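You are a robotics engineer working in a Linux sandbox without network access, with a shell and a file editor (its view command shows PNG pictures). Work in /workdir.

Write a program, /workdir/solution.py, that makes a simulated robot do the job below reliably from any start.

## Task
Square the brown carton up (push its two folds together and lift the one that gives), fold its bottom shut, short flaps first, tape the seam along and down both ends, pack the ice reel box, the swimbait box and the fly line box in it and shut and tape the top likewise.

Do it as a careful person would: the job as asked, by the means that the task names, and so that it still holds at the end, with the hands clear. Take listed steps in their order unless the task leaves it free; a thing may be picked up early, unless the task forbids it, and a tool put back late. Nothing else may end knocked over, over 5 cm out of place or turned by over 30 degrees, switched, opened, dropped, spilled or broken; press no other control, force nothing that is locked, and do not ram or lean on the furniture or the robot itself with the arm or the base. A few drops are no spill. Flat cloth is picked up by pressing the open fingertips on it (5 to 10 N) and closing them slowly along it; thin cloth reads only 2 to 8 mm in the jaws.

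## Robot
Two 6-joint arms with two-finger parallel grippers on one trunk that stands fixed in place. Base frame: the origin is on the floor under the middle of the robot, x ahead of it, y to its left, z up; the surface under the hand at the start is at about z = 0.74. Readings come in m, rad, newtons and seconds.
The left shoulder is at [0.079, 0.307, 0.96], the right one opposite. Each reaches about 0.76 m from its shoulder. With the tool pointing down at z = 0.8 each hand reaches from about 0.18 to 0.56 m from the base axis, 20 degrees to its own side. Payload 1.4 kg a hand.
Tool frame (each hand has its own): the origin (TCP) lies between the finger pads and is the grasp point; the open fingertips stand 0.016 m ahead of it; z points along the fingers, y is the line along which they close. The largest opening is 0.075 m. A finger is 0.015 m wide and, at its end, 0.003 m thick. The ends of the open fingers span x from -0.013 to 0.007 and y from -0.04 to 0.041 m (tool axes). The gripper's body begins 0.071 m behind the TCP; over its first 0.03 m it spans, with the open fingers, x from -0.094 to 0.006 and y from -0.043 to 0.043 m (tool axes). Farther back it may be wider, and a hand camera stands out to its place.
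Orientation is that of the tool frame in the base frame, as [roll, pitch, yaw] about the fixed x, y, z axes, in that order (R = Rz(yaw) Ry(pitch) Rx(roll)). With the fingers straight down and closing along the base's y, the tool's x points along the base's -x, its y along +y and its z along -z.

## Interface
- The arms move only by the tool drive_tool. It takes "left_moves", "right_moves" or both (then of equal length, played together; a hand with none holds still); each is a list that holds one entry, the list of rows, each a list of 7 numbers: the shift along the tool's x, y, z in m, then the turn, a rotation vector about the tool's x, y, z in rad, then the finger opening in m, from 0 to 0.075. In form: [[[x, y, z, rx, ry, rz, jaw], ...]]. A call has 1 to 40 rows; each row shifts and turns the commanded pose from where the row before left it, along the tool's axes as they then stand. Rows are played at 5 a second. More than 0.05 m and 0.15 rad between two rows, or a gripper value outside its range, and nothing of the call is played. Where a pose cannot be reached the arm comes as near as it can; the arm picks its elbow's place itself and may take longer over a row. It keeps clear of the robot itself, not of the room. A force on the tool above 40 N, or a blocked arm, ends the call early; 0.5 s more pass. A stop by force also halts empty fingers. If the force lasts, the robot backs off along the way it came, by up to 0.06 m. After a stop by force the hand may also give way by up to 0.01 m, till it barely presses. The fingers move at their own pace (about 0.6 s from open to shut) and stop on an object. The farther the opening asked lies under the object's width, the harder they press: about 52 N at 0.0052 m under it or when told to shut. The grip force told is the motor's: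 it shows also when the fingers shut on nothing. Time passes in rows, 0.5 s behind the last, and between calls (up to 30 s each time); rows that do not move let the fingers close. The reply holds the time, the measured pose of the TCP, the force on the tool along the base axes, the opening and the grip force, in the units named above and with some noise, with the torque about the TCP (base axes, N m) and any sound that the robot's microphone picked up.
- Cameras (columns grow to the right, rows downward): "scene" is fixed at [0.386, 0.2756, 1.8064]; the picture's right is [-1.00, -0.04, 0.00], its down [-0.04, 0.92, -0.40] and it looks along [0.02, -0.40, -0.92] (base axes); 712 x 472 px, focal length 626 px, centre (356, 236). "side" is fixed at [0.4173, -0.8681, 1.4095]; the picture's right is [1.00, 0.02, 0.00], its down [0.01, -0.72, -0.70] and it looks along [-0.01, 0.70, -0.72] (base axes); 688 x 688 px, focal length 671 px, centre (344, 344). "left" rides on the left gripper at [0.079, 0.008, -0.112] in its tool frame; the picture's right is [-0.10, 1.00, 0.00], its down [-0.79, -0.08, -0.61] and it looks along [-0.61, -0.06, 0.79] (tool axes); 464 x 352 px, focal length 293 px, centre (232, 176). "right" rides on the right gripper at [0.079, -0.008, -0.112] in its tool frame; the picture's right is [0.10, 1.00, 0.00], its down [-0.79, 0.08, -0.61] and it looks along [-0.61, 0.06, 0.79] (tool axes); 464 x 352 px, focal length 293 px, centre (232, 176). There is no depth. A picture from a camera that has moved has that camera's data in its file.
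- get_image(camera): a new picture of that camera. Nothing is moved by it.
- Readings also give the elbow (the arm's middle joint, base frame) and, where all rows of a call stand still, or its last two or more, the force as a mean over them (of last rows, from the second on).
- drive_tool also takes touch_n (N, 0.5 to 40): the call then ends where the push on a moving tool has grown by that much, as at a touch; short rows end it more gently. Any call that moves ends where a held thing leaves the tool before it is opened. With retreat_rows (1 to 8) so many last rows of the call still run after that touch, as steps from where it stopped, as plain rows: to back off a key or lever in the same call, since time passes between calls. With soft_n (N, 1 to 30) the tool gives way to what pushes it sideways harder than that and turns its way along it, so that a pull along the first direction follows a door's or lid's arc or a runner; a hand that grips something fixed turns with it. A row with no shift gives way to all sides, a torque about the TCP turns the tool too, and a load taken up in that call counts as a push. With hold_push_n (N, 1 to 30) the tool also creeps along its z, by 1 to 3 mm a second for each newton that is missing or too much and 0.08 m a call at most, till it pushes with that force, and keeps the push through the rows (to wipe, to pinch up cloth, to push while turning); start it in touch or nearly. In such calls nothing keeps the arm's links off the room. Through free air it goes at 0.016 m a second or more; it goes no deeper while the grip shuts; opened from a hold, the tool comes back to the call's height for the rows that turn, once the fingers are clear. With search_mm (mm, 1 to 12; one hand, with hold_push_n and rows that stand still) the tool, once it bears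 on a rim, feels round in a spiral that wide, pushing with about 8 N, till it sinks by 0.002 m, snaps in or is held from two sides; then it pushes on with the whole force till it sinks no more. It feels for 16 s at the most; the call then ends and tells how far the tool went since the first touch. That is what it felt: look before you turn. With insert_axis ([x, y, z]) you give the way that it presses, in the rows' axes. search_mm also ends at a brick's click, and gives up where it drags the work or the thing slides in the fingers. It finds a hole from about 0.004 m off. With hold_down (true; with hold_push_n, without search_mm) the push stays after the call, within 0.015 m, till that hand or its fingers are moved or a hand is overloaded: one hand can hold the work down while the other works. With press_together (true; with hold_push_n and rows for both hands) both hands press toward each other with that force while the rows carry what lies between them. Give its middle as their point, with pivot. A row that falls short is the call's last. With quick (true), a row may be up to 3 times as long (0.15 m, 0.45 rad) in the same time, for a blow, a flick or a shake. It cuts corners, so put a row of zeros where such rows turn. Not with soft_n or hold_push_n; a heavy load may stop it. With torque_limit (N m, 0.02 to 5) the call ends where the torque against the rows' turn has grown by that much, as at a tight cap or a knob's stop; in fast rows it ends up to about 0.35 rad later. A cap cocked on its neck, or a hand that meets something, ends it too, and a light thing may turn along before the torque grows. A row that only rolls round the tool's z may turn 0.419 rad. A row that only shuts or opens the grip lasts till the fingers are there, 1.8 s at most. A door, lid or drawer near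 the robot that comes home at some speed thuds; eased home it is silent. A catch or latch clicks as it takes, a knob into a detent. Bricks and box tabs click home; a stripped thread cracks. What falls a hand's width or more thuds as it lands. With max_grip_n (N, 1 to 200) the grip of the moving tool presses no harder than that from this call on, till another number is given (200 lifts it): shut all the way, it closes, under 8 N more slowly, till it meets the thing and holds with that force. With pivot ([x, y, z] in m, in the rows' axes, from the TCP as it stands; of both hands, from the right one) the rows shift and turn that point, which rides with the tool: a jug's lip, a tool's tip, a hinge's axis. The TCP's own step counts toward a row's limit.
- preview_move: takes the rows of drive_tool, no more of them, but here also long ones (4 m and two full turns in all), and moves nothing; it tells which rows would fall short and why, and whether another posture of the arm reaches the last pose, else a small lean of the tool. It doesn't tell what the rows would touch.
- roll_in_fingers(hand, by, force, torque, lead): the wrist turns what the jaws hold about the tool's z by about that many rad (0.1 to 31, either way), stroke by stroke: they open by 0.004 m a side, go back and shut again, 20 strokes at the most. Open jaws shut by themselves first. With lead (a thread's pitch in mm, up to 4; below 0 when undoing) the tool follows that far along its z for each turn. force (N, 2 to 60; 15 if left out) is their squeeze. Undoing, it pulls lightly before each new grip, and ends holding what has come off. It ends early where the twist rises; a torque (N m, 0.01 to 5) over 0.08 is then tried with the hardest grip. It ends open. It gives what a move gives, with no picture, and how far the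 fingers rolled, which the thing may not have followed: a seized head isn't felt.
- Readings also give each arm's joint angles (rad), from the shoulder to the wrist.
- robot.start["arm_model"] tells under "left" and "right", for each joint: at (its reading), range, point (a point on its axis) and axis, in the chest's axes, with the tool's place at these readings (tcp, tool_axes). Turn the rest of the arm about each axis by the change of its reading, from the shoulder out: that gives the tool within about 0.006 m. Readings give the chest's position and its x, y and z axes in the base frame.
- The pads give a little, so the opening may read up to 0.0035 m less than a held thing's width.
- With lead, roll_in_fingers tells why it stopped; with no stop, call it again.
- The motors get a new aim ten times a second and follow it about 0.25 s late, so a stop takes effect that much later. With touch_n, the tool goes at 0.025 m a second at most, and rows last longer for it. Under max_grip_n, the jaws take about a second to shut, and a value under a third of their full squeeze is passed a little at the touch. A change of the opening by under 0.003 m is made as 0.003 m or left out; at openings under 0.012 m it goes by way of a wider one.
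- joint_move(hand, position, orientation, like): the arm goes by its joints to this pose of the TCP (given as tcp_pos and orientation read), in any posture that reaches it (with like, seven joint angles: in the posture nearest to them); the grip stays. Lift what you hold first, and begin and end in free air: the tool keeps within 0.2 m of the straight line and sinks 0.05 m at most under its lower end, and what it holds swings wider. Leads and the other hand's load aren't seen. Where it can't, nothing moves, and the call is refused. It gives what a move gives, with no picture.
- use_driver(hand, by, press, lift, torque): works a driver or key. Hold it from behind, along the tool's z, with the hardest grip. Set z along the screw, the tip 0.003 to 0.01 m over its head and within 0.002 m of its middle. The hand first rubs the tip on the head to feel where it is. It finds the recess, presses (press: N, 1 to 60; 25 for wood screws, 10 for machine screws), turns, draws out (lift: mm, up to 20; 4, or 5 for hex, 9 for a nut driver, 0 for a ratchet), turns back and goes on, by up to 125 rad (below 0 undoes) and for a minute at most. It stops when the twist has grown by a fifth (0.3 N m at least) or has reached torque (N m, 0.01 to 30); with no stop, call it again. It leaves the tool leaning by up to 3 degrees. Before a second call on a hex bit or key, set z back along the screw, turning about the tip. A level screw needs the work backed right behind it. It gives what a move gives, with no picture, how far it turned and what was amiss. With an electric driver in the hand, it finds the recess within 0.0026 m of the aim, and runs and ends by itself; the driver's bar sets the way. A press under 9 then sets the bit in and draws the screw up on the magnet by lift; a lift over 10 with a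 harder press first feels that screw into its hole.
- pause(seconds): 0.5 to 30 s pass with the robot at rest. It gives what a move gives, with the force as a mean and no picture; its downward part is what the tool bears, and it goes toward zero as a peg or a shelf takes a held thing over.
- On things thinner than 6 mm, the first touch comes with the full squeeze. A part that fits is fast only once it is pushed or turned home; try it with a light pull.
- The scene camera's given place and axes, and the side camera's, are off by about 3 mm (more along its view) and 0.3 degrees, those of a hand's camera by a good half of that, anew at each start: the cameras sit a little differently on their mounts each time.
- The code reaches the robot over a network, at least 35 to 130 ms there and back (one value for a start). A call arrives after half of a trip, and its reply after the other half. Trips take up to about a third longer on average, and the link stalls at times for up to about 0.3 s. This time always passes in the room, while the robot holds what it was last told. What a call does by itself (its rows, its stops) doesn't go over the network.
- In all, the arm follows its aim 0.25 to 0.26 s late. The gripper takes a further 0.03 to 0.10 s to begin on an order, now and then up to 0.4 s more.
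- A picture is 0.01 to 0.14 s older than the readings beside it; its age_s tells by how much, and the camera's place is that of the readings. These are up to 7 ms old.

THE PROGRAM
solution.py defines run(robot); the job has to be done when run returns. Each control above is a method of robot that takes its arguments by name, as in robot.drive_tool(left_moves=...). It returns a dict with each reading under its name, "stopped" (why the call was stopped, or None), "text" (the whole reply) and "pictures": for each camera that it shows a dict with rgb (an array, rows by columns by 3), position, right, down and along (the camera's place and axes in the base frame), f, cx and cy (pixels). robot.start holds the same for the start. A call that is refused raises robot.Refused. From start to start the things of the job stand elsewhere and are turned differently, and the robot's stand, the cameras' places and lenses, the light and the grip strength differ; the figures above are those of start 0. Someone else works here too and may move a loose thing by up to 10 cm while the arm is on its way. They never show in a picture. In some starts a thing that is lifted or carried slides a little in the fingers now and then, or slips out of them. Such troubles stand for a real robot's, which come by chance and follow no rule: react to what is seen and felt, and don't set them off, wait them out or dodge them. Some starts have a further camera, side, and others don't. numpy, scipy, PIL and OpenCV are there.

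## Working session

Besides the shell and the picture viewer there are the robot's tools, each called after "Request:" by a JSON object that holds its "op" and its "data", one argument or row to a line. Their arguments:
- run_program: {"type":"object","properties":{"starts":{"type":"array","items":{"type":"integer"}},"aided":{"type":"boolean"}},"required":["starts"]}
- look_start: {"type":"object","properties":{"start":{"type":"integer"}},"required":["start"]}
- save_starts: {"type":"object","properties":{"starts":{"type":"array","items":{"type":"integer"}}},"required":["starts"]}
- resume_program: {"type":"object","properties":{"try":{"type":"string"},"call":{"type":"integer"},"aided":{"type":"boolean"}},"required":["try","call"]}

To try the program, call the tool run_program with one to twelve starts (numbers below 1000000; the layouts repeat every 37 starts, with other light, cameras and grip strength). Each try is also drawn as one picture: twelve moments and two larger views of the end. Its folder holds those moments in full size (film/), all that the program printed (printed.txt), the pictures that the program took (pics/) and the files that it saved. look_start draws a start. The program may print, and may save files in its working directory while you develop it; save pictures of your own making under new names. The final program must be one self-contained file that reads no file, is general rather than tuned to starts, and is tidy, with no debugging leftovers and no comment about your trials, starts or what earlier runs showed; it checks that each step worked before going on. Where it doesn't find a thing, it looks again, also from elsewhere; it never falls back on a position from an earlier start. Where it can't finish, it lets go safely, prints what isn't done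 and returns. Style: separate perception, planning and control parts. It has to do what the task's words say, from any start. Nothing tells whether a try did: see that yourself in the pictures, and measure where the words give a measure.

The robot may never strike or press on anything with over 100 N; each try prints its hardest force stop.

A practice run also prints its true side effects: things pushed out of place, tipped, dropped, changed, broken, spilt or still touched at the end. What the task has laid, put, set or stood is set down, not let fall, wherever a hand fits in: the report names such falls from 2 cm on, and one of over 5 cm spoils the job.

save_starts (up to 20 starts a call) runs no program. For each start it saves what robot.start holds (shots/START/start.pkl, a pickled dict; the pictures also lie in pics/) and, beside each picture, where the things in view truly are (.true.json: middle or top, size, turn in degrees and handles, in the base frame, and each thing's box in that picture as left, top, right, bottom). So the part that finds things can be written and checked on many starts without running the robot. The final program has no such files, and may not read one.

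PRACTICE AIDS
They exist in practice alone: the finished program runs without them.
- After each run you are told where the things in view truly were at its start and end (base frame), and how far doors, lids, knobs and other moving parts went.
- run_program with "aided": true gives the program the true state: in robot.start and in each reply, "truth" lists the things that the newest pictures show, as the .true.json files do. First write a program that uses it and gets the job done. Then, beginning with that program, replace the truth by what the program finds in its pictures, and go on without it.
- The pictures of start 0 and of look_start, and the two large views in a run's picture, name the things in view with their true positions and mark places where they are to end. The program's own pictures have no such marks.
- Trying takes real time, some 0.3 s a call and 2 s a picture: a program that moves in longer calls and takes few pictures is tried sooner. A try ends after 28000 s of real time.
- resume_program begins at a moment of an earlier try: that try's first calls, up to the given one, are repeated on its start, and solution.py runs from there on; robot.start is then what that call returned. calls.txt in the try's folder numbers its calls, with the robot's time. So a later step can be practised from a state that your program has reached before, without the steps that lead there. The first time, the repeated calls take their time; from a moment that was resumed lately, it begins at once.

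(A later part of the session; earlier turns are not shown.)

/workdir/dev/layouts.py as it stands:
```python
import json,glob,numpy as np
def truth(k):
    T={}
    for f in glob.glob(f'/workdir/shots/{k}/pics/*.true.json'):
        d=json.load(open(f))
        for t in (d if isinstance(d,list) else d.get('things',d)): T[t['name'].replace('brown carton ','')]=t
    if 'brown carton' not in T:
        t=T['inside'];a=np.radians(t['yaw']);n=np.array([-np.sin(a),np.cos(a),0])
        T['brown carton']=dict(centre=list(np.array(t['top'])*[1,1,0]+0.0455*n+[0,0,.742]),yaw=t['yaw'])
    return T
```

```bash
cd /workdir; cat src/70*; cat dev/wrap.py dev/mk.sh
```

```text
# ----------------------------------------------------------------------------------------------
# Control: the job, step by step
# ----------------------------------------------------------------------------------------------

class Job:
    def __init__(self, robot):
        self.scene = Scene()
        self.rig = Rig(robot, self.scene)
        self.lookout = Lookout(self.rig)
        self.squaring_place = self.squaring_worth = self.gun_home = self.gun_stand = None
        self.taped, self.packed = False, {}

    def steps(self):
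        return [("finding the things", self.survey),
                ("making room", self.make_room),
                ("laying the carton straight", self.lay_straight),
                ("squaring the carton up", self.square_up),
                ("standing the carton bottom up", self.stand_up),
                ("folding the bottom's short flaps", self.shut_shorts),
                ("folding the bottom's long flaps", self.shut_longs),
                ("taping the bottom", self.seal),
                ("turning the carton over", self.turn_over),
                *[("packing the " + name, functools.partial(self.pack, name)) for name in PACKING],
                ("folding the top's short flaps", self.shut_shorts),
                ("folding the top's long flaps", self.shut_longs),
                ("taping the top", self.seal),
                ("putting the tape gun back", self.return_gun)]

    def achieve(self, done, act, attempts=4):
        """Act until a check is passed; after a mishap, back out and take stock before going on."""
        for _ in range(attempts):
            try:
                if done():
                    return
                act()
            except Mishap as mishap:
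                print("trying again:", mishap)
                self.recover()
        if not done():
            raise Mishap("too many attempts have failed")

    def recover(self):
        for hand in HANDS:
            self.rig.withdraw(hand)
        self.rig.rest(*HANDS)
        views = self.lookout.views()
        for name in [CARTON, GUN, *ITEMS]:
            if name in self.scene.things:
                self.lookout.locate(name, views)

    def approach(self, name, goals, opening=None):
        """Bring hands to poses near a thing and look again. Gives the small shift that the new look asks for."""
        before = self.scene.things[name].frame
        for hand, goal in goals.items():
            self.rig.travel(hand, goal, opening[hand] if isinstance(opening, dict) else opening)
        now = self.lookout.locate(name, self.lookout.views(*goals)).frame
        distance, angle = gap(before, now)
        if distance > 0.015 or angle > 6 * DEG:
            raise Mishap(f"the {name} is not where it was")
        return now @ inverse(before)

    def survey(self):
        self.lookout.survey()
        self.gun_home = self.scene.things[GUN].frame

    # Boxes

    def take(self, name, hand, grip):
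        rig, box = self.rig, self.scene.things[name]
        tool = self.approach(name, {hand: shifted(box.frame @ grip, HOVER * Z)}, OPEN) @ box.frame @ grip
        rig.follow({hand: [shifted(tool, 0.03 * Z), tool]}, 0.08)
        rig.set_fingers(hand, 0, force=12, rows=6)
        if abs(rig.gap(hand) - width_in(box, grip) + 0.002) > 0.006:
            rig.set_fingers(hand, OPEN)
            raise Mishap(f"the grip has missed the {name}")
        rig.held[hand] = name, grip
        rig.follow({hand: [shifted(tool, 0.025 * Z)]}, 0.08)

    def release(self, hand, opening):
        name, grip = self.rig.held.pop(hand)
        thing = self.scene.things[name]
        self.scene.put(at(thing, self.rig.at(hand) @ inverse(grip)))
        if opening is not None:
            self.rig.set_fingers(hand, opening)

    def transfer(self, name, goals):
        try:
            hand, grip, goal = plan_transfer(self.scene, name, goals)
        except Mishap:
            return self.pull(name)
        self.take(name, hand, grip)
        self.rig.travel(hand, shifted(goal @ grip, 0.025 * Z))
        self.rig.follow({hand: [shifted(goal @ grip, -0.001 * Z)]}, 0.05)
        self.release(hand, OPEN)
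        self.scene.put(at(self.scene.things[name], goal))
        self.rig.follow({hand: [shifted(goal @ grip, HOVER * Z)]})
        self.lookout.locate(name, self.lookout.views(hand))

    def pull(self, name):
        stroke = plan_pull(self.scene, name)
        stroke = stroke.moved(self.approach(name, {stroke.hand: stroke.tools[0]}, 0))
        self.rig.play(stroke, speed=0.06)
        box = self.scene.things[name]
        self.scene.put(at(box, shifted(box.frame, stroke.tools[-1, :3, 3] - stroke.tools[0, :3, 3])))
        self.lookout.inspect(name, [stroke.hand])

    def make_room(self):
        scene = self.scene
        self.squaring_place, self.squaring_worth = plan_squaring_place(scene.without(*ITEMS))
        sweep = between(scene.carton.place() @ FLAT_MIDDLE, self.squaring_place @ FLAT_MIDDLE, np.linspace(0, 1, 6))
        packing = packing_places(scene.without(*ITEMS))[0]
        needed = [WORK_AREA, Block(packing, (0.26, 0.19, 0.3))] + [Block(frame, np.add(FLAT_SIZE, 0.04)) for frame in sweep]

        def is_clear(name):
            box = scene.things[name]
            return min(block.distance(apply(box.frame, box.solids[0].rim(0, 0.02))).min() for block in needed) > -0.012

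        for name in sorted(ITEMS, key=lambda name: -scene.things[name].frame[1, 3]):
            self.achieve(lambda: is_clear(name), lambda: self.transfer(name, parking_spots(scene, name, needed)))

    # The flat carton

    def lay_straight(self):
        def lies_straight():
            place, enough = self.scene.carton.place(), min(0.15, 0.7 * self.squaring_worth)
            distance, angle = gap(place, self.squaring_place)
            return (distance < 0.012 and angle < 3 * DEG or squaring_worths(self.scene, place[None])[0] > enough
                    and stand_up_worth(self.scene, place) > enough)

        self.achieve(lies_straight, self.slide, attempts=7)

    def slide(self):
        carton = self.scene.carton
        strokes, place = plan_slide(self.scene, self.squaring_place)
        shift = self.approach(CARTON, {stroke.hand: stroke.tools[0] for stroke in strokes}, 0)
        self.rig.play(*[stroke.moved(shift) for stroke in strokes], speed=0.06)
        self.scene.put(at(carton, lying(shift @ place, FLAT)))
        self.lookout.locate(CARTON, self.lookout.views(*HANDS))

    def square_up(self):
        self.achieve(lambda: abs(self.scene.carton.lean) < 12 * DEG, self.square)

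    def square(self):
        rig, carton = self.rig, self.scene.carton
        squaring = Squaring(carton.place(), carton.lean + SHUT)
        self.approach(CARTON, squaring.beside(0.035), {"left": 0, "right": OPEN})
        squaring.place = self.scene.carton.place()
        rig.follow({hand: [squaring.beside(0.015)[hand], tool] for hand, tool in squaring.beside(-0.006).items()}, 0.05)
        squaring.levels = {hand: np.clip(apply(rig.at(hand), point)[2] - TABLE, -0.006, 0.004)
                           for hand, point in (("left", TIP), ("right", PAD_EDGE))}
        rig.play(*squaring.lift(), speed=0.05)
        rig.follow({"right": [squaring.steady()]}, 0.04)
        rig.follow({"left": [squaring.prop(0.014, 0.01), squaring.prop(0.09, 0.12)]})
        rig.follow({"right": squaring.overbend()}, 0.04)
        rig.pause(8)
        rig.follow({"right": squaring.release()}, 0.06)
        self.scene.put(Carton(-5 * DEG, frame=lying(squaring.place, 85 * DEG)))
        self.lookout.inspect(CARTON, HANDS)

    # Moving the carton

    def stand_up(self):
        self.achieve(lambda: self.scene.carton.stands(), lambda: self.pinch_carry(*plan_stand_up(self.scene)[1:]))

    def pinch_carry(self, hand, grip, way):
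        rig, carton, back = self.rig, self.scene.carton, pose((0, 0, -0.05))
        rig.make_way(hand, way @ grip)
        shift = self.approach(CARTON, {hand: carton.frame @ grip @ back}, PINCH_OPENING)
        rig.follow({hand: [shift @ carton.frame @ grip]}, 0.06)
        rig.set_fingers(hand, 0, rows=4)
        rig.follow({hand: way[:-1] @ grip}, 0.08, 0.45)
        rig.follow({hand: way[-1:] @ grip}, 0.04)
        rig.set_fingers(hand, PINCH_OPENING, rows=3)
        self.scene.put(at(carton, way[-1]))
        rig.follow({hand: [way[-1] @ grip @ back]})
        self.lookout.inspect(CARTON)

    def bring_to(self, places, distance=0.018, angle=6 * DEG):
        """Slide the standing carton to the first of these poses, or as near to it as the arms can."""
        def is_there():
            self.scene.put(self.scene.carton.rightward())
            distances, angles = gap(self.scene.carton.frame, goals)
            return np.any((distances < distance) & (angles < angle))

        goals = self.scene.carton.resting(places[:12])
        self.achieve(is_there, lambda: self.pinch_carry(*plan_pinch(self.scene, goals, 0.002)[1:]))

    def turn_over(self):
        self.scene.put(self.scene.carton.other_end())
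        self.taped = False
        self.achieve(lambda: self.scene.carton.stands(), self.roll, attempts=6)

    def roll(self):
        self.scene.put(self.scene.carton.rightward())
        strokes, goal = plan_roll(self.scene)
        shift = self.approach(CARTON, {stroke.hand: stroke.tools[0] for stroke in strokes}, OPEN)
        self.rig.play(*[stroke.moved(shift) for stroke in strokes], speed=0.06, spin=0.4)
        self.scene.put(at(self.scene.carton, shift @ goal))
        self.lookout.inspect(CARTON)

    # Flaps

    def shut_shorts(self):
        for index in SHORTS:
            self.achieve(lambda: self.scene.carton.upper[index] > 45 * DEG, lambda: self.fold(index, 100 * DEG))
            self.achieve(lambda: self.scene.carton.upper[index] > 84 * DEG, lambda: self.crease(index))

    def shut_longs(self):
        for index in LONGS:
            self.achieve(lambda: self.scene.carton.upper[index] > 35 * DEG, lambda: self.fold(index, SHUT))

    def fold(self, index, last):
        self.bring_to(taping_places(self.scene))
        rig, stroke = self.rig, plan_fold(self.scene, index, last)
        stroke = stroke.moved(self.approach(CARTON, {stroke.hand: shifted(stroke.tools[0], 0.025 * Z)}, 0))
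        rig.play(stroke, speed=0.04)
        rig.pause(4)
        back = stroke.tools[:8:-1]
        rig.follow({stroke.hand: [*back, shifted(back[-1], 0.04 * Z)]}, 0.08)
        self.scene.put(self.scene.carton.folded([index], 0.58 * last))
        self.lookout.inspect_flaps(stroke.hand)

    def crease(self, index):
        """Folded card springs back, so a short flap is pinched far down against its wall for a while."""
        self.bring_to(taping_places(self.scene))
        rig = self.rig
        hand, astride, way, _ = plan_straddle(self.scene, index)
        shift = self.approach(CARTON, {hand: way[0]}, STRADDLE)
        rig.follow({hand: shift @ way}, 0.06, max_grip_n=15)
        for opening in (0.048, 0.036, 0.026):
            rig.openings[hand] = opening
            rig.follow({hand: [shift @ astride(opening)]})
        rig.pause(9)
        rig.openings[hand] = STRADDLE
        rig.follow({hand: shift @ way[::-1]}, 0.08)
        self.scene.put(self.scene.carton.folded([index], 88 * DEG))
        self.lookout.inspect_flaps(hand)

    # The tape gun

    def take_gun(self, grip):
        rig, gun = self.rig, self.scene.things[GUN]
        tool = self.approach(GUN, {"right": shifted(gun.frame @ grip, GUN_HOVER * Z)}, GUN_OPENING) @ gun.frame @ grip
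        rig.follow({"right": [shifted(tool, 0.03 * Z), tool]}, 0.08, still=1)
        rig.set_fingers("right", 0, rows=5)
        if abs(rig.gap("right") - 0.022) > 0.004:
            rig.set_fingers("right", GUN_OPENING)
            raise Mishap("the grip has missed the " + GUN)
        rig.held["right"] = GUN, grip
        rig.follow({"right": [tool, shifted(tool, 0.03 * Z)]}, 0.06)

    def lay_gun(self, goal):
        rig, tool = self.rig, goal @ self.rig.held["right"][1]
        rig.travel("right", shifted(tool, 0.03 * Z))
        rig.follow({"right": [tool]}, 0.04)
        self.release("right", None)
        rig.follow({"right": [tool]}, 0.04)
        rig.set_fingers("right", GUN_OPENING)
        self.scene.put(at(self.scene.things[GUN], goal))
        rig.follow({"right": [shifted(tool, GUN_HOVER * Z)]})
        self.lookout.locate(GUN, self.lookout.views("right"))

    def shift_gun(self, goals):
        grip, goal = plan_gun_shift(self.scene, goals)
        self.take_gun(grip)
        self.lay_gun(goal)

    def fetch_gun(self, grip):
        """The grip for taping is mostly out of reach, so the gun is first laid down turned."""
        scene = self.scene
        self.achieve(lambda: gun_worth(scene, scene.things[GUN].frame, grip)[0] > 2 * LEAST,
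                     lambda: self.shift_gun(gun_stands(scene, self.gun_home, grip)))
        self.take_gun(grip)

    def return_gun(self):
        def is_home():
            distance, angle = gap(self.scene.things[GUN].frame, self.gun_home)
            return distance < 0.03 and angle < 18 * DEG

        self.achieve(is_home, lambda: self.shift_gun(gun_spots(self.scene, around(self.gun_home, 0.016, 12 * DEG), 0.003)[::5]))
        self.rig.rest(*HANDS)

    # Taping

    def seal(self):
        self.achieve(lambda: self.taped, self.tape)

    def tape(self):
        self.bring_to(taping_places(self.scene))
        rig, taping = self.rig, Taping(self.scene)
        self.fetch_gun(taping.grip)
        rig.travel("right", taping.stroke("start").tools[0])
        shift = self.approach(CARTON, {"left": taping.pressed(0, [OVER_FLAPS], [0]).tools[0]}, OPEN)
        for opening, height, push in ((OPEN, 0.04, 0), (0.06, 0.028, 5), (0.04, 0.013, 10), (0.03, 0, HOLD_PUSH)):
            rig.openings["left"] = opening
            rig.play(taping.pressed(0, [height], [push]).moved(shift), speed=0.04, still=1)
        self.scene.put(self.scene.carton.folded(range(4), SHUT))
        shift = self.lookout.locate(CARTON, self.lookout.views("left")).frame @ inverse(taping.carton.frame)
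        rig.play(taping.stroke("start").moved(shift), speed=0.035)
        rig.play(taping.pressed(0, [0, 0.05], [0, 0]).moved(shift), speed=0.08)
        rig.rest("left")
        rig.play(taping.stroke("seam").moved(shift), speed=0.04)
        rig.travel("left", shift @ taping.pressed(1, [OVER_TOP], [0]).tools[0], 0)
        rig.play(taping.pressed(1, [0, 0], [0, HOLD_PUSH]).moved(shift), speed=0.05)
        rig.play(taping.stroke("end").moved(shift), speed=0.03)
        rig.play(taping.stroke("cut").moved(shift), speed=0.03, spin=0.25)
        rig.play(taping.pressed(1, [0, OVER_TOP], [0, 0]).moved(shift), speed=0.08)
        rig.rest("left")
        self.lay_gun(gun_stands(self.scene, self.gun_home, taping.grip)[0])
        self.taped = self.lookout.inspect_tape()

    # Packing

    def pack(self, name):
        self.achieve(lambda: name in self.packed, lambda: self.put_in(name), attempts=6)

    def put_in(self, name):
        rig, scene = self.rig, self.scene
        self.bring_to(packing_places(scene), 0.025, 10 * DEG)
        try:
            _, hand, grip, way = plan_packing(scene, name)
        except Mishap:
            return self.transfer(name, parking_spots(scene, name, []))
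        self.take(name, hand, grip)
        shift = self.approach(CARTON, {hand: way[0] @ grip})
        rig.follow({hand: shift @ way @ grip}, 0.06)
        self.release(hand, rig.gap(hand) + 0.008)
        rig.follow({hand: shift @ way[::-1] @ grip}, 0.08)
        box = scene.things[name]
        scene.put(at(box, shift @ way[-1]))
        self.lookout.inspect_flaps(hand)
        box = self.lookout.locate(name, self.lookout.views(hand))
        self.packed[name] = inverse(scene.carton.frame) @ scene.things.pop(name).frame


def run(robot):
    job = Job(robot)
    for name, step in job.steps():
        step()

# ======================= development wrapper (not part of the program) =======================
import pickle, sys, types, glob, time, traceback, os, builtins
np.set_printoptions(precision=3, suppress=True, linewidth=220)
class Dev:
    truth = {}; fresh = (); calls = 0; clock = 0; log = None; job = None; nview = 0
def dlog(*a):
    print(f'[{Dev.calls} {Dev.clock:.0f}s]', *a, file=Dev.log, flush=True)
class Spy:
    def __init__(s, robot):
        s.robot = robot; s.start = robot.start; s.Refused = robot.Refused; s.note(robot.start)
        if NO_SIDE and 'side' in s.start.get('pictures', {}):
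            s.start = dict(s.start); s.start['pictures'] = {k: v for k, v in s.start['pictures'].items() if k != 'side'}
    def note(s, r):
        Dev.clock = r.get('clock', Dev.clock)
        for t in r.get('truth') or []:
            n = t['name'].replace('red ', ''); o = Dev.truth.get(n)
            if o and (n in ITEMS or n == GUN) and n not in [v[0] for v in (Dev.job.rig.held.values() if Dev.job else ())] and (np.linalg.norm(np.subtract(t['centre'], o['centre'])) > .004 or abs(t['yaw'] - o['yaw']) > 3):
                dlog('   MOVED', n, o['centre'], o['yaw'], '->', t['centre'], t['yaw'], t['tilt'])
        for t in r.get('truth') or []: Dev.truth[t['name'].replace('brown carton ', '').replace('red ', '')] = t
        Dev.fresh = [t['name'].replace('brown carton ', '').replace('red ', '') for t in r.get('truth') or []]
    def __getattr__(s, name):
        def call(**kw):
            r = getattr(s.robot, name)(**kw); Dev.calls += 1; s.note(r)
            if name != 'get_image':
                ex = [l for l in r['text'].split('\n') if l and not l.startswith(('left_', 'right_', 'clock', 'chest', 'left joints', 'right joints', 'stops so far'))]
                if ex: dlog('   !', ex)
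            return r
        return call
def state():
    T = Dev.truth
    if 'brown carton' not in T: return ''
    g = lambda n: (f"{T[n]['now']:.0f}" + ('' if n in Dev.fresh else '?')) if n in T else '-'
    c = T['brown carton']
    return f"w{g('right wall')} b " + ' '.join(g(n + ' bottom flap') for n in ('left', 'right', 'front', 'back')) + ' t ' + ' '.join(g(n + ' top flap') for n in ('left', 'right', 'front', 'back')) + f" @{c['centre'][0]:.3f},{c['centre'][1]:.3f},{c['centre'][2]:.3f} y{c['yaw']:.0f} t{c['tilt']:.0f}"
def xyy(f): return f"({f[0,3]:.3f},{f[1,3]:.3f},{f[2,3]:.3f},{heading(f[:3,0])/DEG:.0f})"
def error(thing):
    T = Dev.truth
    if thing.name not in T: return 'no truth'
    t = T[thing.name]; stale = '' if thing.name in Dev.fresh else '(stale)'
    if thing.name == CARTON:
        mine = [thing.blocks()[k].frame[:3, 3] for k in (6, 9)]
        e = min((m - t['centre'] for m in mine), key=np.linalg.norm)
        ax = np.array(T['front bottom flap']['axis']) if 'front bottom flap' in T else swung(X, Y, t['yaw'] * DEG)
        return f"err{(1000*e).round(1)} {wrap(heading(thing.frame[:3,0])-heading(ax),np.pi)/DEG:+.1f}d lean{thing.lean/DEG:.1f} up{(thing.upper/DEG).round()} {stale} {state()}"
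    return f"err{(1000*(thing.frame[:3,3]-t['centre'])).round(1)} {wrap(heading(thing.frame[:3,0])-t['yaw']*DEG,2*np.pi if thing.name==GUN else np.pi)/DEG:+.1f}d tilt{t['tilt']} {stale}"
def caller(skip=('follow', 'play', 'f', 'travel', 'look', 'rest', 'make_way')):
    f = sys._getframe(2); names = []
    while f and f.f_code.co_name in skip: names.append(f.f_code.co_name); f = f.f_back
    return f'{f.f_code.co_name}:{f.f_lineno}' + ('>travel' if 'travel' in names else '')
def patch(cls, name, after):
    old = getattr(cls, name)
    def f(s, *a, **k):
        r = old(s, *a, **k); after(s, r, *a, **k); return r
    setattr(cls, name, f)
def after_follow(s, r, paths, *a, **k):
    o = caller()
    for h in paths:
        d = inverse(s.sent[h]) @ read_pose(s.reading, h)
        o += f" | {h[0]}{s.at(h)[:3,3]} e{(1000*(read_pose(s.reading,h)[:3,3]-s.sent[h][:3,3])).round()} {np.linalg.norm(rotvec_of(d))/DEG:.1f}d F{s.force(h).round()} g{1000*s.gap(h):.0f}"
        if h in s.held and s.held[h][0] in Dev.fresh:
            n, g = s.held[h]; f = s.at(h) @ inverse(g); o += f" held{(1000 * (np.array(Dev.truth[n]['centre']) - f[:3, 3]) @ s.at(h)[:3, :3]).round()}"
    dlog(o, '' if 'travel' in o else state())
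patch(Rig, 'follow', after_follow)
patch(Rig, 'set_fingers', lambda s, r, h, *a, **k: dlog('fingers', h, f"{1000*s.gap(h):.1f}mm {s.reading[h+'_gripper_force']}N"))
patch(Rig, 'pause', lambda s, r, *a: dlog('pause', a, state()))
patch(Lookout, 'locate', lambda s, r, name, views: dlog('LOC', name, xyy(r.frame), [v.camera[:2] for v in views], error(r)))
patch(Lookout, 'search', lambda s, r, thing, *a: dlog('FOUND', r.name, xyy(r.frame), error(r)))
patch(Calibration, 'fit', lambda s, r, *a: dlog('CAL', r.hits, r.shown, (s.values[:12] / DEG).round(1), error(r.thing)))
_view_init = View.__init__
def view_init(s, camera, picture, calibration, arms):
    _view_init(s, camera, picture, calibration, arms)
    s.recipe = (int(np.asarray(picture['rgb'], np.int64).sum()), {k: v for k, v in picture.items() if k != 'rgb'}, [np.float32(a) for a in arms])
View.__init__ = view_init
def keep(kind, *what):
    with open('fits.pkl', 'ab') as h: Dump(h).dump((Dev.calls, kind, dict(Dev.truth), *what))
_refined = refined
def refined(views, thing, *a):
    fit = _refined(views, thing, *a)
    if sys._getframe(1).f_code.co_name == 'locate':
        dlog('   fit', thing.name, fit.hits, fit.shown, f'{fit.share:.2f}'); keep('refined', views, thing, a, fit.thing)
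    return fit
_find = find
def find(views, thing, *a):
    fit = _find(views, thing, *a); dlog('   find', thing.name, fit.hits, fit.shown, f'{fit.share:.2f}', len(views)); keep('find', views, thing, a, fit.thing); return fit
class Dump(pickle.Pickler):
    def persistent_id(s, o):
        if isinstance(o, Spy): return 'robot'
        if isinstance(o, View): return ('view', o.camera, o.frame, *o.recipe)
        if isinstance(o, (type, types.FunctionType)) and globals().get(o.__name__) is o: return o.__name__
    def reducer_override(s, o):
        if globals().get(type(o).__name__) is type(o) and hasattr(o, '__dict__') and type(o).__module__ == Dev.__module__: return (object.__new__, (type(o),), o.__dict__)
        return NotImplemented
def dump(o, f):
    with open(f, 'wb') as h: Dump(h).dump(o)
def undump(f, robot=None):
    class U(pickle.Unpickler):
        def persistent_load(s, p): return robot if p == 'robot' else globals()[p]
    return U(open(f, 'rb')).load()
def run(robot):
    Dev.log = open('log.txt', 'w'); spy = Spy(robot); first = 0; t0 = time.time()
    if robot.start['clock'] > 0:
        f = os.environ.get('STATE') or RESUME
        job, first, Dev.calls, Dev.truth = undump(f, spy); job.rig.reading = robot.start if 'left_tcp_pos' in robot.start else job.rig.reading
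        Dev.fresh = ()
    else: job = Job(spy)
    Dev.job = job
    for k, (name, step) in enumerate(job.steps()):
        if k < first: continue
        if k >= STOP_BEFORE: break
        job.rig.pause(0.5); dump((job, k, Dev.calls, Dev.truth), f'state_{k}.pkl'); dlog('=====', k, name, f'real={time.time()-t0:.0f}')
        try: step()
        except Exception:
            traceback.print_exc(file=Dev.log); print('FAILED', k, name, traceback.format_exc()[-150:]); return
    job.rig.pause(0.5); dump((job, k + (k < STOP_BEFORE), Dev.calls, Dev.truth), f'state_{k + (k < STOP_BEFORE)}.pkl')
    print(f'end call {Dev.calls} t={Dev.clock:.0f} real={time.time()-t0:.0f}', state())
_print = builtins.print
def print(*a, **k):
    _print(*a, **k)
    if 'file' not in k and Dev.log: _print('PRINT', *a, file=Dev.log, flush=True)
#!/bin/bash
# mk.sh [KEY=value ...] : development build.  RESUME=runs/x/state_k.pkl STOP=n NO_SIDE=1 KEEP=1 EXTRA=file
cd /workdir; RESUME=; STOP=99; NO_SIDE=0; KEEP=0; EXTRA=; for a in "$@"; do eval "$a"; done
{ cat src/*.py; echo "RESUME='/workdir/$RESUME';STOP_BEFORE=$STOP;NO_SIDE=$NO_SIDE;KEEP_VIEWS=$KEEP"; cat dev/wrap.py $EXTRA; } > solution.py; python3 -c "import ast;ast.parse(open('solution.py').read())"
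```

```bash
cd /workdir; cat dev/dryrun.py dev/dry_extra.py dev/plan.py; timeout 300 python3 dev/dryrun.py 5 2>&1 | cut -c1-200 | tail -60
```

```text
"""dryrun.py K.. : plan the whole job with perfect perception and a perfect robot"""
import sys,glob,time,pickle,traceback,io,os
sys.path[:0]=['/workdir/dev']
from fake import Fake
from layouts import truth
src=''.join(open(f).read() for f in sorted(glob.glob('/workdir/src/*.py')));open('/tmp/dry_src.py','w').write(src)
exec(compile(src,'/tmp/dry_src.py','exec'))
np.set_printoptions(precision=3,suppress=True,linewidth=200)
LEAF=pickle.load(open('/workdir/dev/leaf.pkl','rb'));LAY=pickle.load(open('/workdir/dev/lay.pkl','rb')) if os.path.exists('/workdir/dev/lay.pkl') else {}
def xyy(f): return f"({f[0,3]:.3f},{f[1,3]:.3f},{heading(f[:3,0])/DEG:.0f})"
def survey(self):
    s=self.scene;T=truth(K);x,y,a=LEAF[K];s.put(at(leaflet(),upright(vec(x,y,TABLE),a)));c=T['brown carton']
    near,gun=LAY.get(K,(.25,(.44,-.5)))
    s.table=np.array([[-1,0,near],[0,1,-.38],[1,0,-1.],[0,-1,-.8]])
    s.put(Carton(frame=lying(upright(vec(*c['centre'][:2],TABLE),c['yaw']*DEG),FLAT)))
    for n in ITEMS: s.put(at(item(n),upright(vec(*T[n]['centre']),T[n]['yaw']*DEG)))
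    s.put(at(tape_gun(),upright(vec(*gun,.769),10*DEG)));self.rig.rest(*HANDS)
Lookout.survey=survey;Lookout.locate=lambda s,name,views:s.scene.things[name];Rig.view=lambda *a:None
Rig.gap=lambda s,h: s.fake_gap[h] if s.openings[h]==0 and h in s.fake_gap else s.openings[h]
Rig.fake_gap={}
exec(open('/workdir/dev/dry_extra.py').read())
for K in map(int,sys.argv[1:]) if len(sys.argv)>1 else range(37):
    robot=Fake(K);job=Job(robot);o=f'{K:2}';t=time.time();notes=[]
    for i,(name,step) in enumerate(job.steps()):
        try: step()
        except Exception as e:
            o+=f' FAIL {name}: {e}'
            if not isinstance(e,Mishap):traceback.print_exc()
            break
    print(o,*notes,f"| {robot.r['clock']:.0f}s {robot.n} calls, cpu {time.time()-t:.0f}s",flush=True)
def wrapped(cls,name,before=None,after=None):
    old=getattr(cls,name) if cls else globals()[name]
    def f(*a,**k):
        if before:before(*a,**k)
        r=old(*a,**k)
        if after:after(r,*a,**k)
        return r
    setattr(cls,name,f) if cls else globals().__setitem__(name,f)
wrapped(Job,'take',lambda s,name,hand,grip:Rig.fake_gap.update({hand:width_in(s.scene.things[name],grip)-.002}))
wrapped(Job,'release',None,lambda r,s,hand,o:Rig.fake_gap.pop(hand,0))
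wrapped(Job,'transfer',lambda s,name,goals:notes.append('T'+name[0]))
wrapped(Job,'pull',lambda s,name:notes.append('pull'))
wrapped(Job,'slide',lambda s:notes.append('S'))
wrapped(Job,'square',lambda s:notes.append('sq'+xyy(s.scene.carton.place())))
wrapped(None,'plan_pinch',None,lambda r,*a:sys._getframe(3).f_code.co_name!='stand_up_worth' and notes.append(f'pinch{r[1][0]}{r[0]:.2f}'+xyy(r[3][-1])))
def print(*a,**k):
    if a and a[0]=='trying again:': notes.append(f'[{a[1]}]')
    else: __builtins__.print(*a,**k)
wrapped(Job,'take_gun',lambda s,grip:(Rig.fake_gap.update({'right':.022}),notes.append('G')))
wrapped(Job,'lay_gun',lambda s,goal:notes.append('g'+xyy(goal)))
wrapped(Job,'put_in',lambda s,name:notes.append('P'+name[0]))
wrapped(None,'plan_packing',None,lambda r,*a:notes.append(f'{r[1][0]}{r[0]-1:.2f}'))
wrapped(None,'plan_squeeze',None,lambda r,*a:notes.append(f'roll{r[0][0].worth:.2f}'+xyy(r[1])))
wrapped(None,'plan_straddle',None,lambda r,*a:notes.append(f's{r[3]:.2f}'))
wrapped(Taping,'__init__',None,lambda r,s,*a:notes.append(f'tape{s.worth:.2f}'))
import sys,glob,time,pickle,json
sys.path[:0]=['/workdir/dev']
exec(''.join(open(f).read() for f in sorted(glob.glob('/workdir/src/[1-4]*.py'))))
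np.set_printoptions(precision=3,suppress=True,linewidth=200)
from layouts import truth
LEAF=pickle.load(open('/workdir/dev/leaf.pkl','rb'))
def edges(near,left=.38): return np.array([[-1,0,near],[0,1,-left],[1,0,-1.],[0,-1,-.8]])
def xyy(f): return f"({f[0,3]:.3f},{f[1,3]:.3f},{heading(f[:3,0])/DEG:.0f})"
def standing(x,y,psi,top=0,upper=(0,0,0,0)):
    c=Carton(0,vec(*upper)*DEG,[SHUT*top]*4);c.frame=c.resting(upright(vec(x,y,0),psi*DEG));return c
def base(leaf=.56,near=.2):
    s=Scene();s.table=edges(near);s.put(at(leaflet(),upright(vec(leaf,-.15,TABLE),0)));return s
 5 S sq(0.395,-0.030,-109) pinchr0.26(0.425,-0.160,135) s0.14 s0.20 tape0.26 G g(0.370,-0.470,22) G g(0.370,-0.470,22) roll0.09(0.390,-0.050,-90) roll0.20(0.310,0.030,-75) Pi pinchl0.40(0.330,0.050,-6
```

```bash
cd /workdir; timeout 300 python3 dev/dryrun.py 5 2>&1 | fold -w 200| tail; dev/mk.sh
```

```text
 5 S sq(0.395,-0.030,-109) pinchr0.26(0.425,-0.160,135) s0.14 s0.20 tape0.26 G g(0.370,-0.470,22) G g(0.370,-0.470,22) roll0.09(0.390,-0.050,-90) roll0.20(0.310,0.030,-75) Pi pinchl0.40(0.330,0.050,-6
0) l0.06 Pf l-0.00 Ps l0.18 pinchl0.40(0.425,-0.190,-45) s0.23 s0.19 tape0.25 G g(0.420,-0.470,34) G g(0.419,-0.399,10) | 727s 226 calls, cpu 19s
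```

Request:
{"op": "run_program", "data": {
  "starts": [5,7,0],
  "aided": true
}}

```text
start 5: the program ran to its end; ended at 290 s after 165 calls; force stops 0; side effects: none; picture: runs/045_start5/film.png
truly, at the start (base frame, m): brown carton middle [0.411, -0.037, 0.742], turned -76.0 degrees; ice reel box middle [0.404, 0.22, 0.76], turned -75.0 degrees; brown carton inside top [0.367, -0.048, 0.818], turned -76.0 degrees; swimbait box middle [0.392, 0.356, 0.755], turned 152.0 degrees; fly line box middle [0.561, 0.262, 0.757], turned 23.0 degrees; brown carton left bottom flap middle [0.32, -0.024, 0.748], turned to 0.0 degrees (shut 90.0, open 0.0); brown carton front bottom flap middle [0.325, -0.059, 0.742], turned to 0.0 degrees (shut 90.0, open 0.0); brown carton left wall middle [0.402, -0.003, 0.748], turned to 2.0 degrees (shut 90.0, open 0.0); brown carton back bottom flap middle [0.362, -0.205, 0.751], turned to 0.0 degrees (shut 90.0, open 0.0); brown carton left top flap middle [0.484, 0.018, 0.748], turned to 0.0 degrees (shut 90.0, open 0.0); brown carton back wall middle [0.448, -0.183, 0.751], turned to 178.0 degrees (shut 90.0, open 0.0); brown carton right bottom flap middle [0.374, -0.238, 0.744], turned to -0.0 degrees (shut 90.0, open 0.0); brown carton front top flap middle [0.497, -0.015, 0.742], turned to 0.0 degrees (shut 90.0, open 0.0); brown carton right wall middle [0.456, -0.217, 0.744], turned to 2.0 degrees (shut 90.0, open 0.0); brown carton back top flap middle [0.534, -0.161, 0.751], turned to 0.0 degrees (shut 90.0, open 0.0); brown carton right top flap middle [0.539, -0.196, 0.744], turned to -0.0 degrees (shut 90.0, open 0.0)
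truly, at the end (base frame, m): brown carton middle [0.393, -0.051, 0.742], turned -106.0 degrees; ice reel box middle [0.404, 0.22, 0.76], turned -75.0 degrees; swimbait box middle [0.392, 0.356, 0.755], turned 152.0 degrees; fly line box middle [0.561, 0.262, 0.757], turned 23.0 degrees; red tape gun middle [0.409, -0.407, 0.769], turned 10.0 degrees; brown carton right wall middle [0.352, -0.194, 0.808], turned to 60.7 degrees (shut 90.0, open 0.0); brown carton right bottom flap middle [0.271, -0.171, 0.808], turned to 0.0 degrees (shut 90.0, open 0.0); brown carton right top flap middle [0.434, -0.217, 0.808], turned to 0.0 degrees (shut 90.0, open 0.0); brown carton back wall middle [0.373, -0.122, 0.876], turned to 119.3 degrees (shut 90.0, open 0.0); brown carton back bottom flap middle [0.287, -0.097, 0.876], turned to 0.0 degrees (shut 90.0, open 0.0); brown carton back top flap middle [0.458, -0.146, 0.876], turned to 0.0 degrees (shut 90.0, open 0.0); brown carton left bottom flap middle [0.331, 0.043, 0.81], turned to 1.3 degrees (shut 90.0, open 0.0)
truly, parts that move: brown carton left bottom flap turns from 90 (shut) to 0 (open) degrees: 0 at the start, 0 to 3 on the way, 1.3 at the end; brown carton front bottom flap turns from 90 (shut) to 0 (open) degrees: 0 at the start, 0 to 0.1 on the way, 0 at the end; brown carton left wall turns from 90 (shut) to 0 (open) degrees: 2 at the start, 2 to 135 on the way, 60.7 at the end; brown carton back bottom flap turns from 90 (shut) to 0 (open) degrees: 0 at the start, 0 to 0 on the way, 0 at the end; brown carton left top flap turns from 90 (shut) to 0 (open) degrees: 0 at the start, 0 to 0.4 on the way, 0.4 at the end; brown carton back wall turns from 90 (shut) to 0 (open) degrees: 178 at the start, 45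 to 178 on the way, 119.3 at the end; brown carton right bottom flap turns from 90 (shut) to 0 (open) degrees: -0 at the start, -0 to -0 on the way, 0 at the end; brown carton front top flap turns from 90 (shut) to 0 (open) degrees: 0 at the start, 0 to 0 on the way, 0 at the end
trying again: right hand out of reach, approached as far as the arm can: row 32 (row 32: the arm would meet the robot's body; short by 0.01 m and 0.035 rad)
trying again: the arms find no way to move the carton
trying again: the arms find no way to move the carton
FAILED 4 standing the carton bottom up ^^^^^^
  File "solution.py", line 2070, in achieve
    raise Mishap("too many attempts have failed")
<run_path>.Mishap: too many attempts have failed

start 7: the program ran to its end; ended at 759 s after 371 calls; force stops 1, the hardest at 44 N; side effects: none; picture: runs/045_start7/film.png
truly, at the start (base frame, m): ice reel box middle [0.281, 0.12, 0.76], turned 81.0 degrees; brown carton inside top [0.281, -0.25, 0.818], turned -47.0 degrees; swimbait box middle [0.391, 0.06, 0.755], turned -91.0 degrees; fly line box middle [0.483, 0.015, 0.757], turned 31.0 degrees; brown carton back wall middle [0.416, -0.329, 0.751], turned to 178.0 degrees (shut 90.0, open 0.0); brown carton back bottom flap middle [0.351, -0.39, 0.751], turned to 0.0 degrees (shut 90.0, open 0.0); brown carton right wall middle [0.44, -0.355, 0.744], turned to 2.0 degrees (shut 90.0, open 0.0); brown carton right bottom flap middle [0.378, -0.413, 0.744], turned to -0.0 degrees (shut 90.0, open 0.0); brown carton back top flap middle [0.481, -0.268, 0.751], turned to 0.0 degrees (shut 90.0, open 0.0); brown carton front bottom flap middle [0.249, -0.28, 0.742], turned to 0.0 degrees (shut 90.0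, open 0.0); brown carton left wall middle [0.29, -0.194, 0.748], turned to 2.0 degrees (shut 90.0, open 0.0); brown carton right top flap middle [0.502, -0.296, 0.744], turned to -0.0 degrees (shut 90.0, open 0.0); brown carton left bottom flap middle [0.228, -0.252, 0.748], turned to 0.0 degrees (shut 90.0, open 0.0); brown carton front top flap middle [0.378, -0.159, 0.742], turned to 0.0 degrees (shut 90.0, open 0.0); brown carton left top flap middle [0.352, -0.136, 0.748], turned to 0.0 degrees (shut 90.0, open 0.0); red tape gun middle [0.364, -0.596, 0.769], turned 10.0 degrees
truly, at the end (base frame, m): brown carton middle [0.565, -0.107, 0.866], turned 119.0 degrees; ice reel box middle [0.322, 0.246, 0.76], turned -158.0 degrees; brown carton inside top [0.498, -0.144, 0.911], turned 119.0 degrees; swimbait box middle [0.447, 0.243, 0.755], turned -92.0 degrees; fly line box middle [0.546, 0.218, 0.757], turned 91.0 degrees; brown carton left wall middle [0.55, -0.24, 0.866], turned to 87.5 degrees (shut 90.0, open 0.0); brown carton left top flap middle [0.549, -0.239, 0.781], turned to 1.4 degrees (shut 90.0, open 0.0); red tape gun middle [0.364, -0.596, 0.769], turned 10.0 degrees; brown carton left bottom flap middle [0.533, -0.205, 0.914], turned to 88.9 degrees (shut 90.0, open 0.0); brown carton back wall middle [0.427, -0.175, 0.866], turned to 92.5 degrees (shut 90.0, open 0.0); brown carton back top flap middle [0.424, -0.177, 0.778], turned to -6.7 degrees (shut 90.0, open 0.0); brown carton back bottom flap middle [0.428, -0.175, 0.955], turned to 1.4 degrees (shut 90.0, open 0.0); carton leaflet middle [0.727, -0.195, 0.873], turned -81.0 degrees; brown carton front top flap middle [0.561, -0.11, 0.778], turned to 7.1 degrees (shut 90.0,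 open 0.0); brown carton front bottom flap middle [0.565, -0.108, 0.955], turned to 1.1 degrees (shut 90.0, open 0.0); brown carton right bottom flap middle [0.453, -0.063, 0.944], turned to 36.6 degrees (shut 90.0, open 0.0)
truly, parts that move: brown carton back wall turns from 90 (shut) to 0 (open) degrees: 178 at the start, 45 to 178 on the way, 92.5 at the end; brown carton back bottom flap turns from 90 (shut) to 0 (open) degrees: 0 at the start, -3.7 to 5.1 on the way, 1.4 at the end; brown carton right wall turns from 90 (shut) to 0 (open) degrees: 2 at the start, 2 to 135 on the way, 87.5 at the end; brown carton right bottom flap turns from 90 (shut) to 0 (open) degrees: -0 at the start, -1.1 to 66.4 on the way, 36.6 at the end; brown carton back top flap turns from 90 (shut) to 0 (open) degrees: 0 at the start, -20.1 to 2.9 on the way, -6.7 at the end; brown carton front bottom flap turns from 90 (shut) to 0 (open) degrees: 0 at the start, -2.8 to 4.7 on the way, 1.1 at the end; brown carton left wall turns from 90 (shut) to 0 (open) degrees: 2 at the start, 2 to 135 on the way, 87.5 at the end; brown carton right top flap turns from 90 (shut) to 0 (open) degrees: -0 at the start, -0.2 to 0.4 on the way, -0.2 at the end
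trying again: the ice reel box is not where it was
trying again: the brown carton is not where it was
trying again: stopped in row 1 (right hand): the held thing left the tool; the commanded pose is now the measured one
trying again: stopped in row 13 (right hand): the force on the tool passed its limit at 44 N (the readings are from after the stop); the commanded pose is now the measured one
FAILED 7 taping the bottom = old(s, *a, **k); after(s, r, *a, **k); return r
  File "solution.py", line 1996, in search
    raise Lost(thing.name)
<run_path>.Lost: brown carton

start 0: the program ran to its end; ended at 703 s after 421 calls; force stops 0; side effects: none; picture: runs/045_start0/film.png
truly, at the start (base frame, m): brown carton middle [0.421, -0.241, 0.742], turned -97.0 degrees; ice reel box middle [0.646, 0.127, 0.76], turned -164.0 degrees; brown carton inside top [0.376, -0.236, 0.818], turned -97.0 degrees; swimbait box middle [0.503, 0.061, 0.755], turned -95.0 degrees; fly line box middle [0.344, -0.005, 0.757], turned 53.0 degrees; brown carton front bottom flap middle [0.332, -0.231, 0.742], turned to 0.0 degrees (shut 90.0, open 0.0); brown carton left bottom flap middle [0.34, -0.196, 0.748], turned to 0.0 degrees (shut 90.0, open 0.0); brown carton back bottom flap middle [0.315, -0.38, 0.751], turned to 0.0 degrees (shut 90.0, open 0.0); brown carton left wall middle [0.425, -0.206, 0.748], turned to 2.0 degrees (shut 90.0, open 0.0); brown carton right bottom flap middle [0.314, -0.415, 0.744], turned to -0.0 degrees (shut 90.0, open 0.0); brown carton back wall middle [0.403, -0.39, 0.751], turned to 178.0 degrees (shut 90.0, open 0.0); brown carton right wall middle [0.399, -0.425, 0.744], turned to 2.0 degrees (shut 90.0, open 0.0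); brown carton left top flap middle [0.509, -0.216, 0.748], turned to 0.0 degrees (shut 90.0, open 0.0); brown carton front top flap middle [0.509, -0.252, 0.742], turned to 0.0 degrees (shut 90.0, open 0.0); brown carton back top flap middle [0.491, -0.401, 0.751], turned to 0.0 degrees (shut 90.0, open 0.0); brown carton right top flap middle [0.483, -0.435, 0.744], turned to -0.0 degrees (shut 90.0, open 0.0)
truly, at the end (base frame, m): brown carton middle [0.425, -0.2, 0.866], turned -48.0 degrees; ice reel box middle [0.646, 0.127, 0.76], turned -164.0 degrees; brown carton inside top [0.482, -0.149, 0.911], turned -48.0 degrees; swimbait box middle [0.445, 0.225, 0.755], turned -36.0 degrees; fly line box middle [0.314, 0.25, 0.757], turned 82.0 degrees; brown carton right wall middle [0.559, -0.235, 0.866], turned to 87.4 degrees (shut 90.0, open 0.0); brown carton right bottom flap middle [0.546, -0.22, 0.946], turned to 31.3 degrees (shut 90.0, open 0.0); brown carton front bottom flap middle [0.425, -0.2, 0.955], turned to 0.8 degrees (shut 90.0, open 0.0); brown carton right top flap middle [0.558, -0.235, 0.781], turned to 1.4 degrees (shut 90.0, open 0.0); brown carton front top flap middle [0.422, -0.203, 0.778], turned to -6.6 degrees (shut 90.0, open 0.0); red tape gun middle [0.464, -0.596, 0.769], turned 10.0 degrees; brown carton left bottom flap middle [0.435, -0.098, 0.913], turned to 90.6 degrees (shut 90.0, open 0.0); brown carton back wall middle [0.544, -0.103, 0.866], turned to 92.6 degrees (shut 90.0, open 0.0); brown carton back bottom flap middle [0.544, -0.104, 0.955], turned to 1.4 degrees (shut 90.0, open 0.0); carton leaflet middle [0.735, -0.249, 0.873], turned -76.0 degrees; brown carton back top flap middle [0.542, -0.105, 0.778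], turned to 5.1 degrees (shut 90.0, open 0.0)
truly, parts that move: brown carton front bottom flap turns from 90 (shut) to 0 (open) degrees: 0 at the start, -1.5 to 1.7 on the way, 0.8 at the end; brown carton left bottom flap turns from 90 (shut) to 0 (open) degrees: 0 at the start, -2.2 to 151.2 on the way, 90.6 at the end; brown carton back bottom flap turns from 90 (shut) to 0 (open) degrees: 0 at the start, -7.6 to 10 on the way, 1.4 at the end; brown carton left wall turns from 90 (shut) to 0 (open) degrees: 2 at the start, 2 to 135 on the way, 87.4 at the end; brown carton right bottom flap turns from 90 (shut) to 0 (open) degrees: -0 at the start, -1.3 to 60.9 on the way, 31.3 at the end; brown carton back wall turns from 90 (shut) to 0 (open) degrees: 178 at the start, 45 to 178 on the way, 92.6 at the end; brown carton right wall turns from 90 (shut) to 0 (open) degrees: 2 at the start, 2 to 135 on the way, 87.4 at the end; brown carton left top flap turns from 90 (shut) to 0 (open) degrees: 0 at the start, -1.2 to 0.1 on the way, -1.2 at the end
trying again: the fly line box is not where it was
trying again: the brown carton is not where it was
trying again: the brown carton is not where it was
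trying again: too many attempts have failed
trying again: stopped in row 1 (right hand): the held thing left the tool; the commanded pose is now the measured one
trying again: the brown carton is not where it was
trying again: the brown carton is not where it was
FAILED 7 taping the bottom = old(s, *a, **k); after(s, r, *a, **k); return r
  File "solution.py", line 1996, in search
    raise Lost(thing.name)
<run_path>.Lost: ice reel box
```

```bash
cd /workdir; grep -v '>travel' runs/045_start5/log.txt | cut -c1-260 | sed -n '1,200p' | awk '/===== 3/{p=1} p' | head -60
```

```text
[112 173s] ===== 3 squaring the carton up real=199
[118 180s]    fit brown carton 395 413 0.96
[118 180s] LOC brown carton (0.376,-0.104,0.746,-108) ['sc', 'si', 'le', 'ri'] err[ 4.5  1.2 -0.2] -0.1d lean-88.0 up[0. 0. 0. 0.]  w2 b 0 0 0 0 t 0 0 0 0 @0.395,-0.034,0.742 y-108 t0
[119 182s] square:2178 | l[0.439 0.099 0.75 ] e[-1. -1.  3.] 0.4d F[-1.  1.  1.] g0 | r[ 0.319 -0.268  0.768] e[ 0. -0.  7.] 0.8d F[ 0. -4. 24.] g74 w2 b 0 0 0 0 t 0 0 0 0 @0.395,-0.034,0.742 y-108 t0
[121 193s] square:2181 | l[0.434 0.09  0.748] e[-4. -4. 12.] 3.0d F[ 2.  3. 12.] g0 | r[ 0.37  -0.107  0.921] e[-4. -5.  0.] 1.4d F[-1. -3.  4.] g75 w87 b 0 0 0 0 t 0 0 0 0 @0.396,-0.026,0.743 y-108 t1
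[122 194s] square:2182 | r[ 0.377 -0.09   0.92 ] e[ 7. 22. 22.] 7.6d F[ 0.  2. 23.] g74 w99 b 0 0 0 0 t 0 0 0 0 @0.396,-0.026,0.743 y-108 t1
[123 197s] square:2183 | l[0.462 0.166 0.868] e[-0. -1. -2.] 0.3d F[ 2. -0. -1.] g0 w98 b 0 0 0 0 t 0 0 0 0 @0.396,-0.026,0.742 y-108 t0
[124 202s] square:2184 | r[ 0.397 -0.006  0.868] e[-12. -12.  17.] 3.4d F[-0. -5. 26.] g75 w135 b -0 0 0 0 t 0 0 0 0 @0.391,-0.042,0.742 y-108 t0
[125 211s] pause (8,) w135 b -0 0 0 0 t 0 0 0 0 @0.391,-0.041,0.742 y-108 t0
[126 216s] square:2186 | r[ 0.358 -0.15   0.946] e[-0. -0. -0.] 0.3d F[1. 0. 0.] g75 w78 b -0 0 0 0 t 0 0 0 0 @0.391,-0.043,0.742 y-108 t0
[129 224s]    MOVED tape gun [0.414, -0.396, 0.769] 10.0 -> [0.409, -0.407, 0.769] 10.0 0
[132 224s]    fit brown carton 417 512 0.81
[132 224s] LOC brown carton (0.392,-0.055,0.817,-109) ['le', 'ri', 'sc', 'si'] err[ 6.3  1.9 -0.2] -0.5d lean-11.5 up[-0.  1.  0.  0.]  w78 b -0 0 0 0 t 0 0 0 0 @0.391,-0.043,0.742 y-108 t0
[133 226s] pause (0.5,) w78 b -0 0 0 0 t 0 0 0 0 @0.391,-0.043,0.742 y-108 t0
[133 226s] ===== 4 standing the carton bottom up real=269
[134 233s]    ! ["right hand out of reach, approached as far as the arm can: row 32 (row 32: the arm would meet the robot's body; short by 0.01 m and 0.035 rad)"]
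PRINT trying again: right hand out of reach, approached as far as the arm can: row 32 (row 32: the arm would meet the robot's body; short by 0.01 m and 0.035 rad)
[135 235s] withdraw:1918 | r[0.255 0.106 0.951] e[ 1. -1. -3.] 0.8d F[0. 1. 0.] g30 w78 b -0 0 0 0 t 0 0 0 0 @0.391,-0.043,0.742 y-108 t0
[140 246s]    fit brown carton 296 297 1.00
[140 246s] LOC brown carton (0.391,-0.055,0.817,-108) ['sc', 'si'] err[ 4.4  1.6 -0.2] +0.0d lean-11.3 up[-0.  1.  1.  1.]  w78 b -0 0 0? 0 t 0? 0 0? 0 @0.391,-0.043,0.742 y-108 t0
[140 246s]    fit tape gun 81 104 0.78
[140 246s] LOC tape gun (0.415,-0.404,0.769,11) ['sc', 'si'] err[6.3 2.5 0. ] +1.0d tilt0 
[140 246s]    fit ice reel box 16 39 0.41
[140 246s]    find ice reel box 15 40 0.38 2
[140 246s] LOC ice reel box (0.409,0.219,0.760,105) ['sc', 'si'] err[ 5.5 -0.6  0. ] -0.2d tilt0 
[140 246s]    fit fly line box 40 44 0.91
[140 246s] LOC fly line box (0.565,0.262,0.757,23) ['sc', 'si'] err[4.1 0.2 0.5] -0.2d tilt0 
[140 246s]    fit swimbait box 47 51 0.92
[140 246s] LOC swimbait box (0.397,0.356,0.755,152) ['sc', 'si'] err[5.1 0.5 0. ] +0.4d tilt0 
[145 256s]    fit brown carton 358 399 0.90
[145 256s] LOC brown carton (0.388,-0.068,0.814,-107) ['sc', 'si', 'ri'] err[ 5.3  1.3 -0.2] +0.2d lean-19.7 up[-0.  1.  1.  1.]  w70 b 2 0 0 0 t 0 0 0 0 @0.390,-0.045,0.742 y-107 t0
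[146 258s] pinch_carry:2199 | r[0.324 0.066 0.818] e[ 1. -2.  4.] 0.6d F[-0. -0.  1.] g30 w59 b 3 0 0 0 t 0 0 0 0 @0.393,-0.051,0.742 y-106 t0
[147 260s] fingers right 0.0mm 41.0N
[148 268s] pinch_carry:2201 | r[ 0.503 -0.258  0.99 ] e[-1. -5.  1.] 0.7d F[-2.  0.  0.] g0 w61 b 1 0 0? 0 t 0 0 0 0 @0.393,-0.051,0.742 y-106 t0
[149 269s] pinch_carry:2202 | r[ 0.502 -0.258  0.97 ] e[-2. -5.  0.] 0.7d F[-1.  0.  0.] g0 w61 b 1? 0 0 0 t 0 0 0 0 @0.393,-0.051,0.742 y-106 t0
[150 270s] fingers right 30.0mm 0.2N
[151 272s] pinch_carry:2205 | r[ 0.469 -0.281  0.995] e[ 1. -4.  1.] 0.8d F[ 1. -1. -0.] g30 w61 b 1? 0 0 0 t 0 0 0 0 @0.393,-0.051,0.742 y-106 t0
[155 274s]    fit brown carton 17 489 0.03
[155 274s]    find brown carton 70 414 0.17 3
[155 274s]    find brown carton 84 383 0.22 3
[160 283s]    find brown carton 335 767 0.44 6
[160 283s] FOUND brown carton (0.391,-0.072,0.815,74) err[ 4.  -0.2 -0.2] -0.1d lean16.4 up[-0.  0.  1.  1.]  w61 b 1 0 0 0 t 0 0 0 0 @0.393,-0.051,0.742 y-106 t0
[160 283s] LOC brown carton (0.391,-0.072,0.815,74) ['ri', 'sc', 'si'] err[ 4.  -0.2 -0.2] -0.1d lean16.4 up[-0.  0.  1.  1.]  w61 b 1 0 0 0 t 0 0 0 0 @0.393,-0.051,0.742 y-106 t0
PRINT trying again: the arms find no way to move the carton
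[163 289s]    fit brown carton 330 337 0.98
[163 289s] LOC brown carton (0.388,-0.085,0.809,74) ['sc', 'si'] err[ 4.5  0.7 -0.2] +0.0d lean28.9 up[-0.  0.  1.  1.]  w61 b 1 0 0? 0 t 0? 0 0? 0 @0.393,-0.051,0.742 y-106 t0
[163 289s]    fit tape gun 82 105 0.78
[163 289s] LOC tape gun (0.415,-0.404,0.769,11) ['sc', 'si'] err[6.3 2.5 0. ] +1.1d tilt0 
[163 289s]    fit ice reel box 19 39 0.49
[163 289s]    find ice reel box 5 40 0.12 2
[163 289s] LOC ice reel box (0.410,0.220,0.760,104) ['sc', 'si'] err[ 5.6 -0.4  0. ] -0.6d tilt0 
[163 289s]    fit fly line box 40 44 0.91
[163 289s] LOC fly line box (0.565,0.262,0.757,23) ['sc', 'si'] err[4.1 0.2 0.5] -0.2d tilt0 
[163 289s]    fit swimbait box 49 54 0.91
[163 289s] LOC swimbait box (0.397,0.356,0.755,152) ['sc', 'si'] err[5.1 0.5 0. ] +0.4d tilt0 
PRINT trying again: the arms find no way to move the carton
[165 289s]    fit brown carton 332 337 0.99
[165 289s] LOC brown carton (0.388,-0.085,0.809,74) ['sc', 'si'] err[ 4.5  0.7 -0.3] -0.0d lean28.9 up[-1. -0.  1.  1.]  w61 b 1 0 0? 0 t 0? 0 0? 0 @0.393,-0.051,0.742 y-106 t0
[165 289s]    fit tape gun 80 102 0.78
[165 289s] LOC tape gun (0.415,-0.405,0.769,11) ['sc', 'si'] err[6.4 2.5 0. ] +1.0d tilt0 
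```

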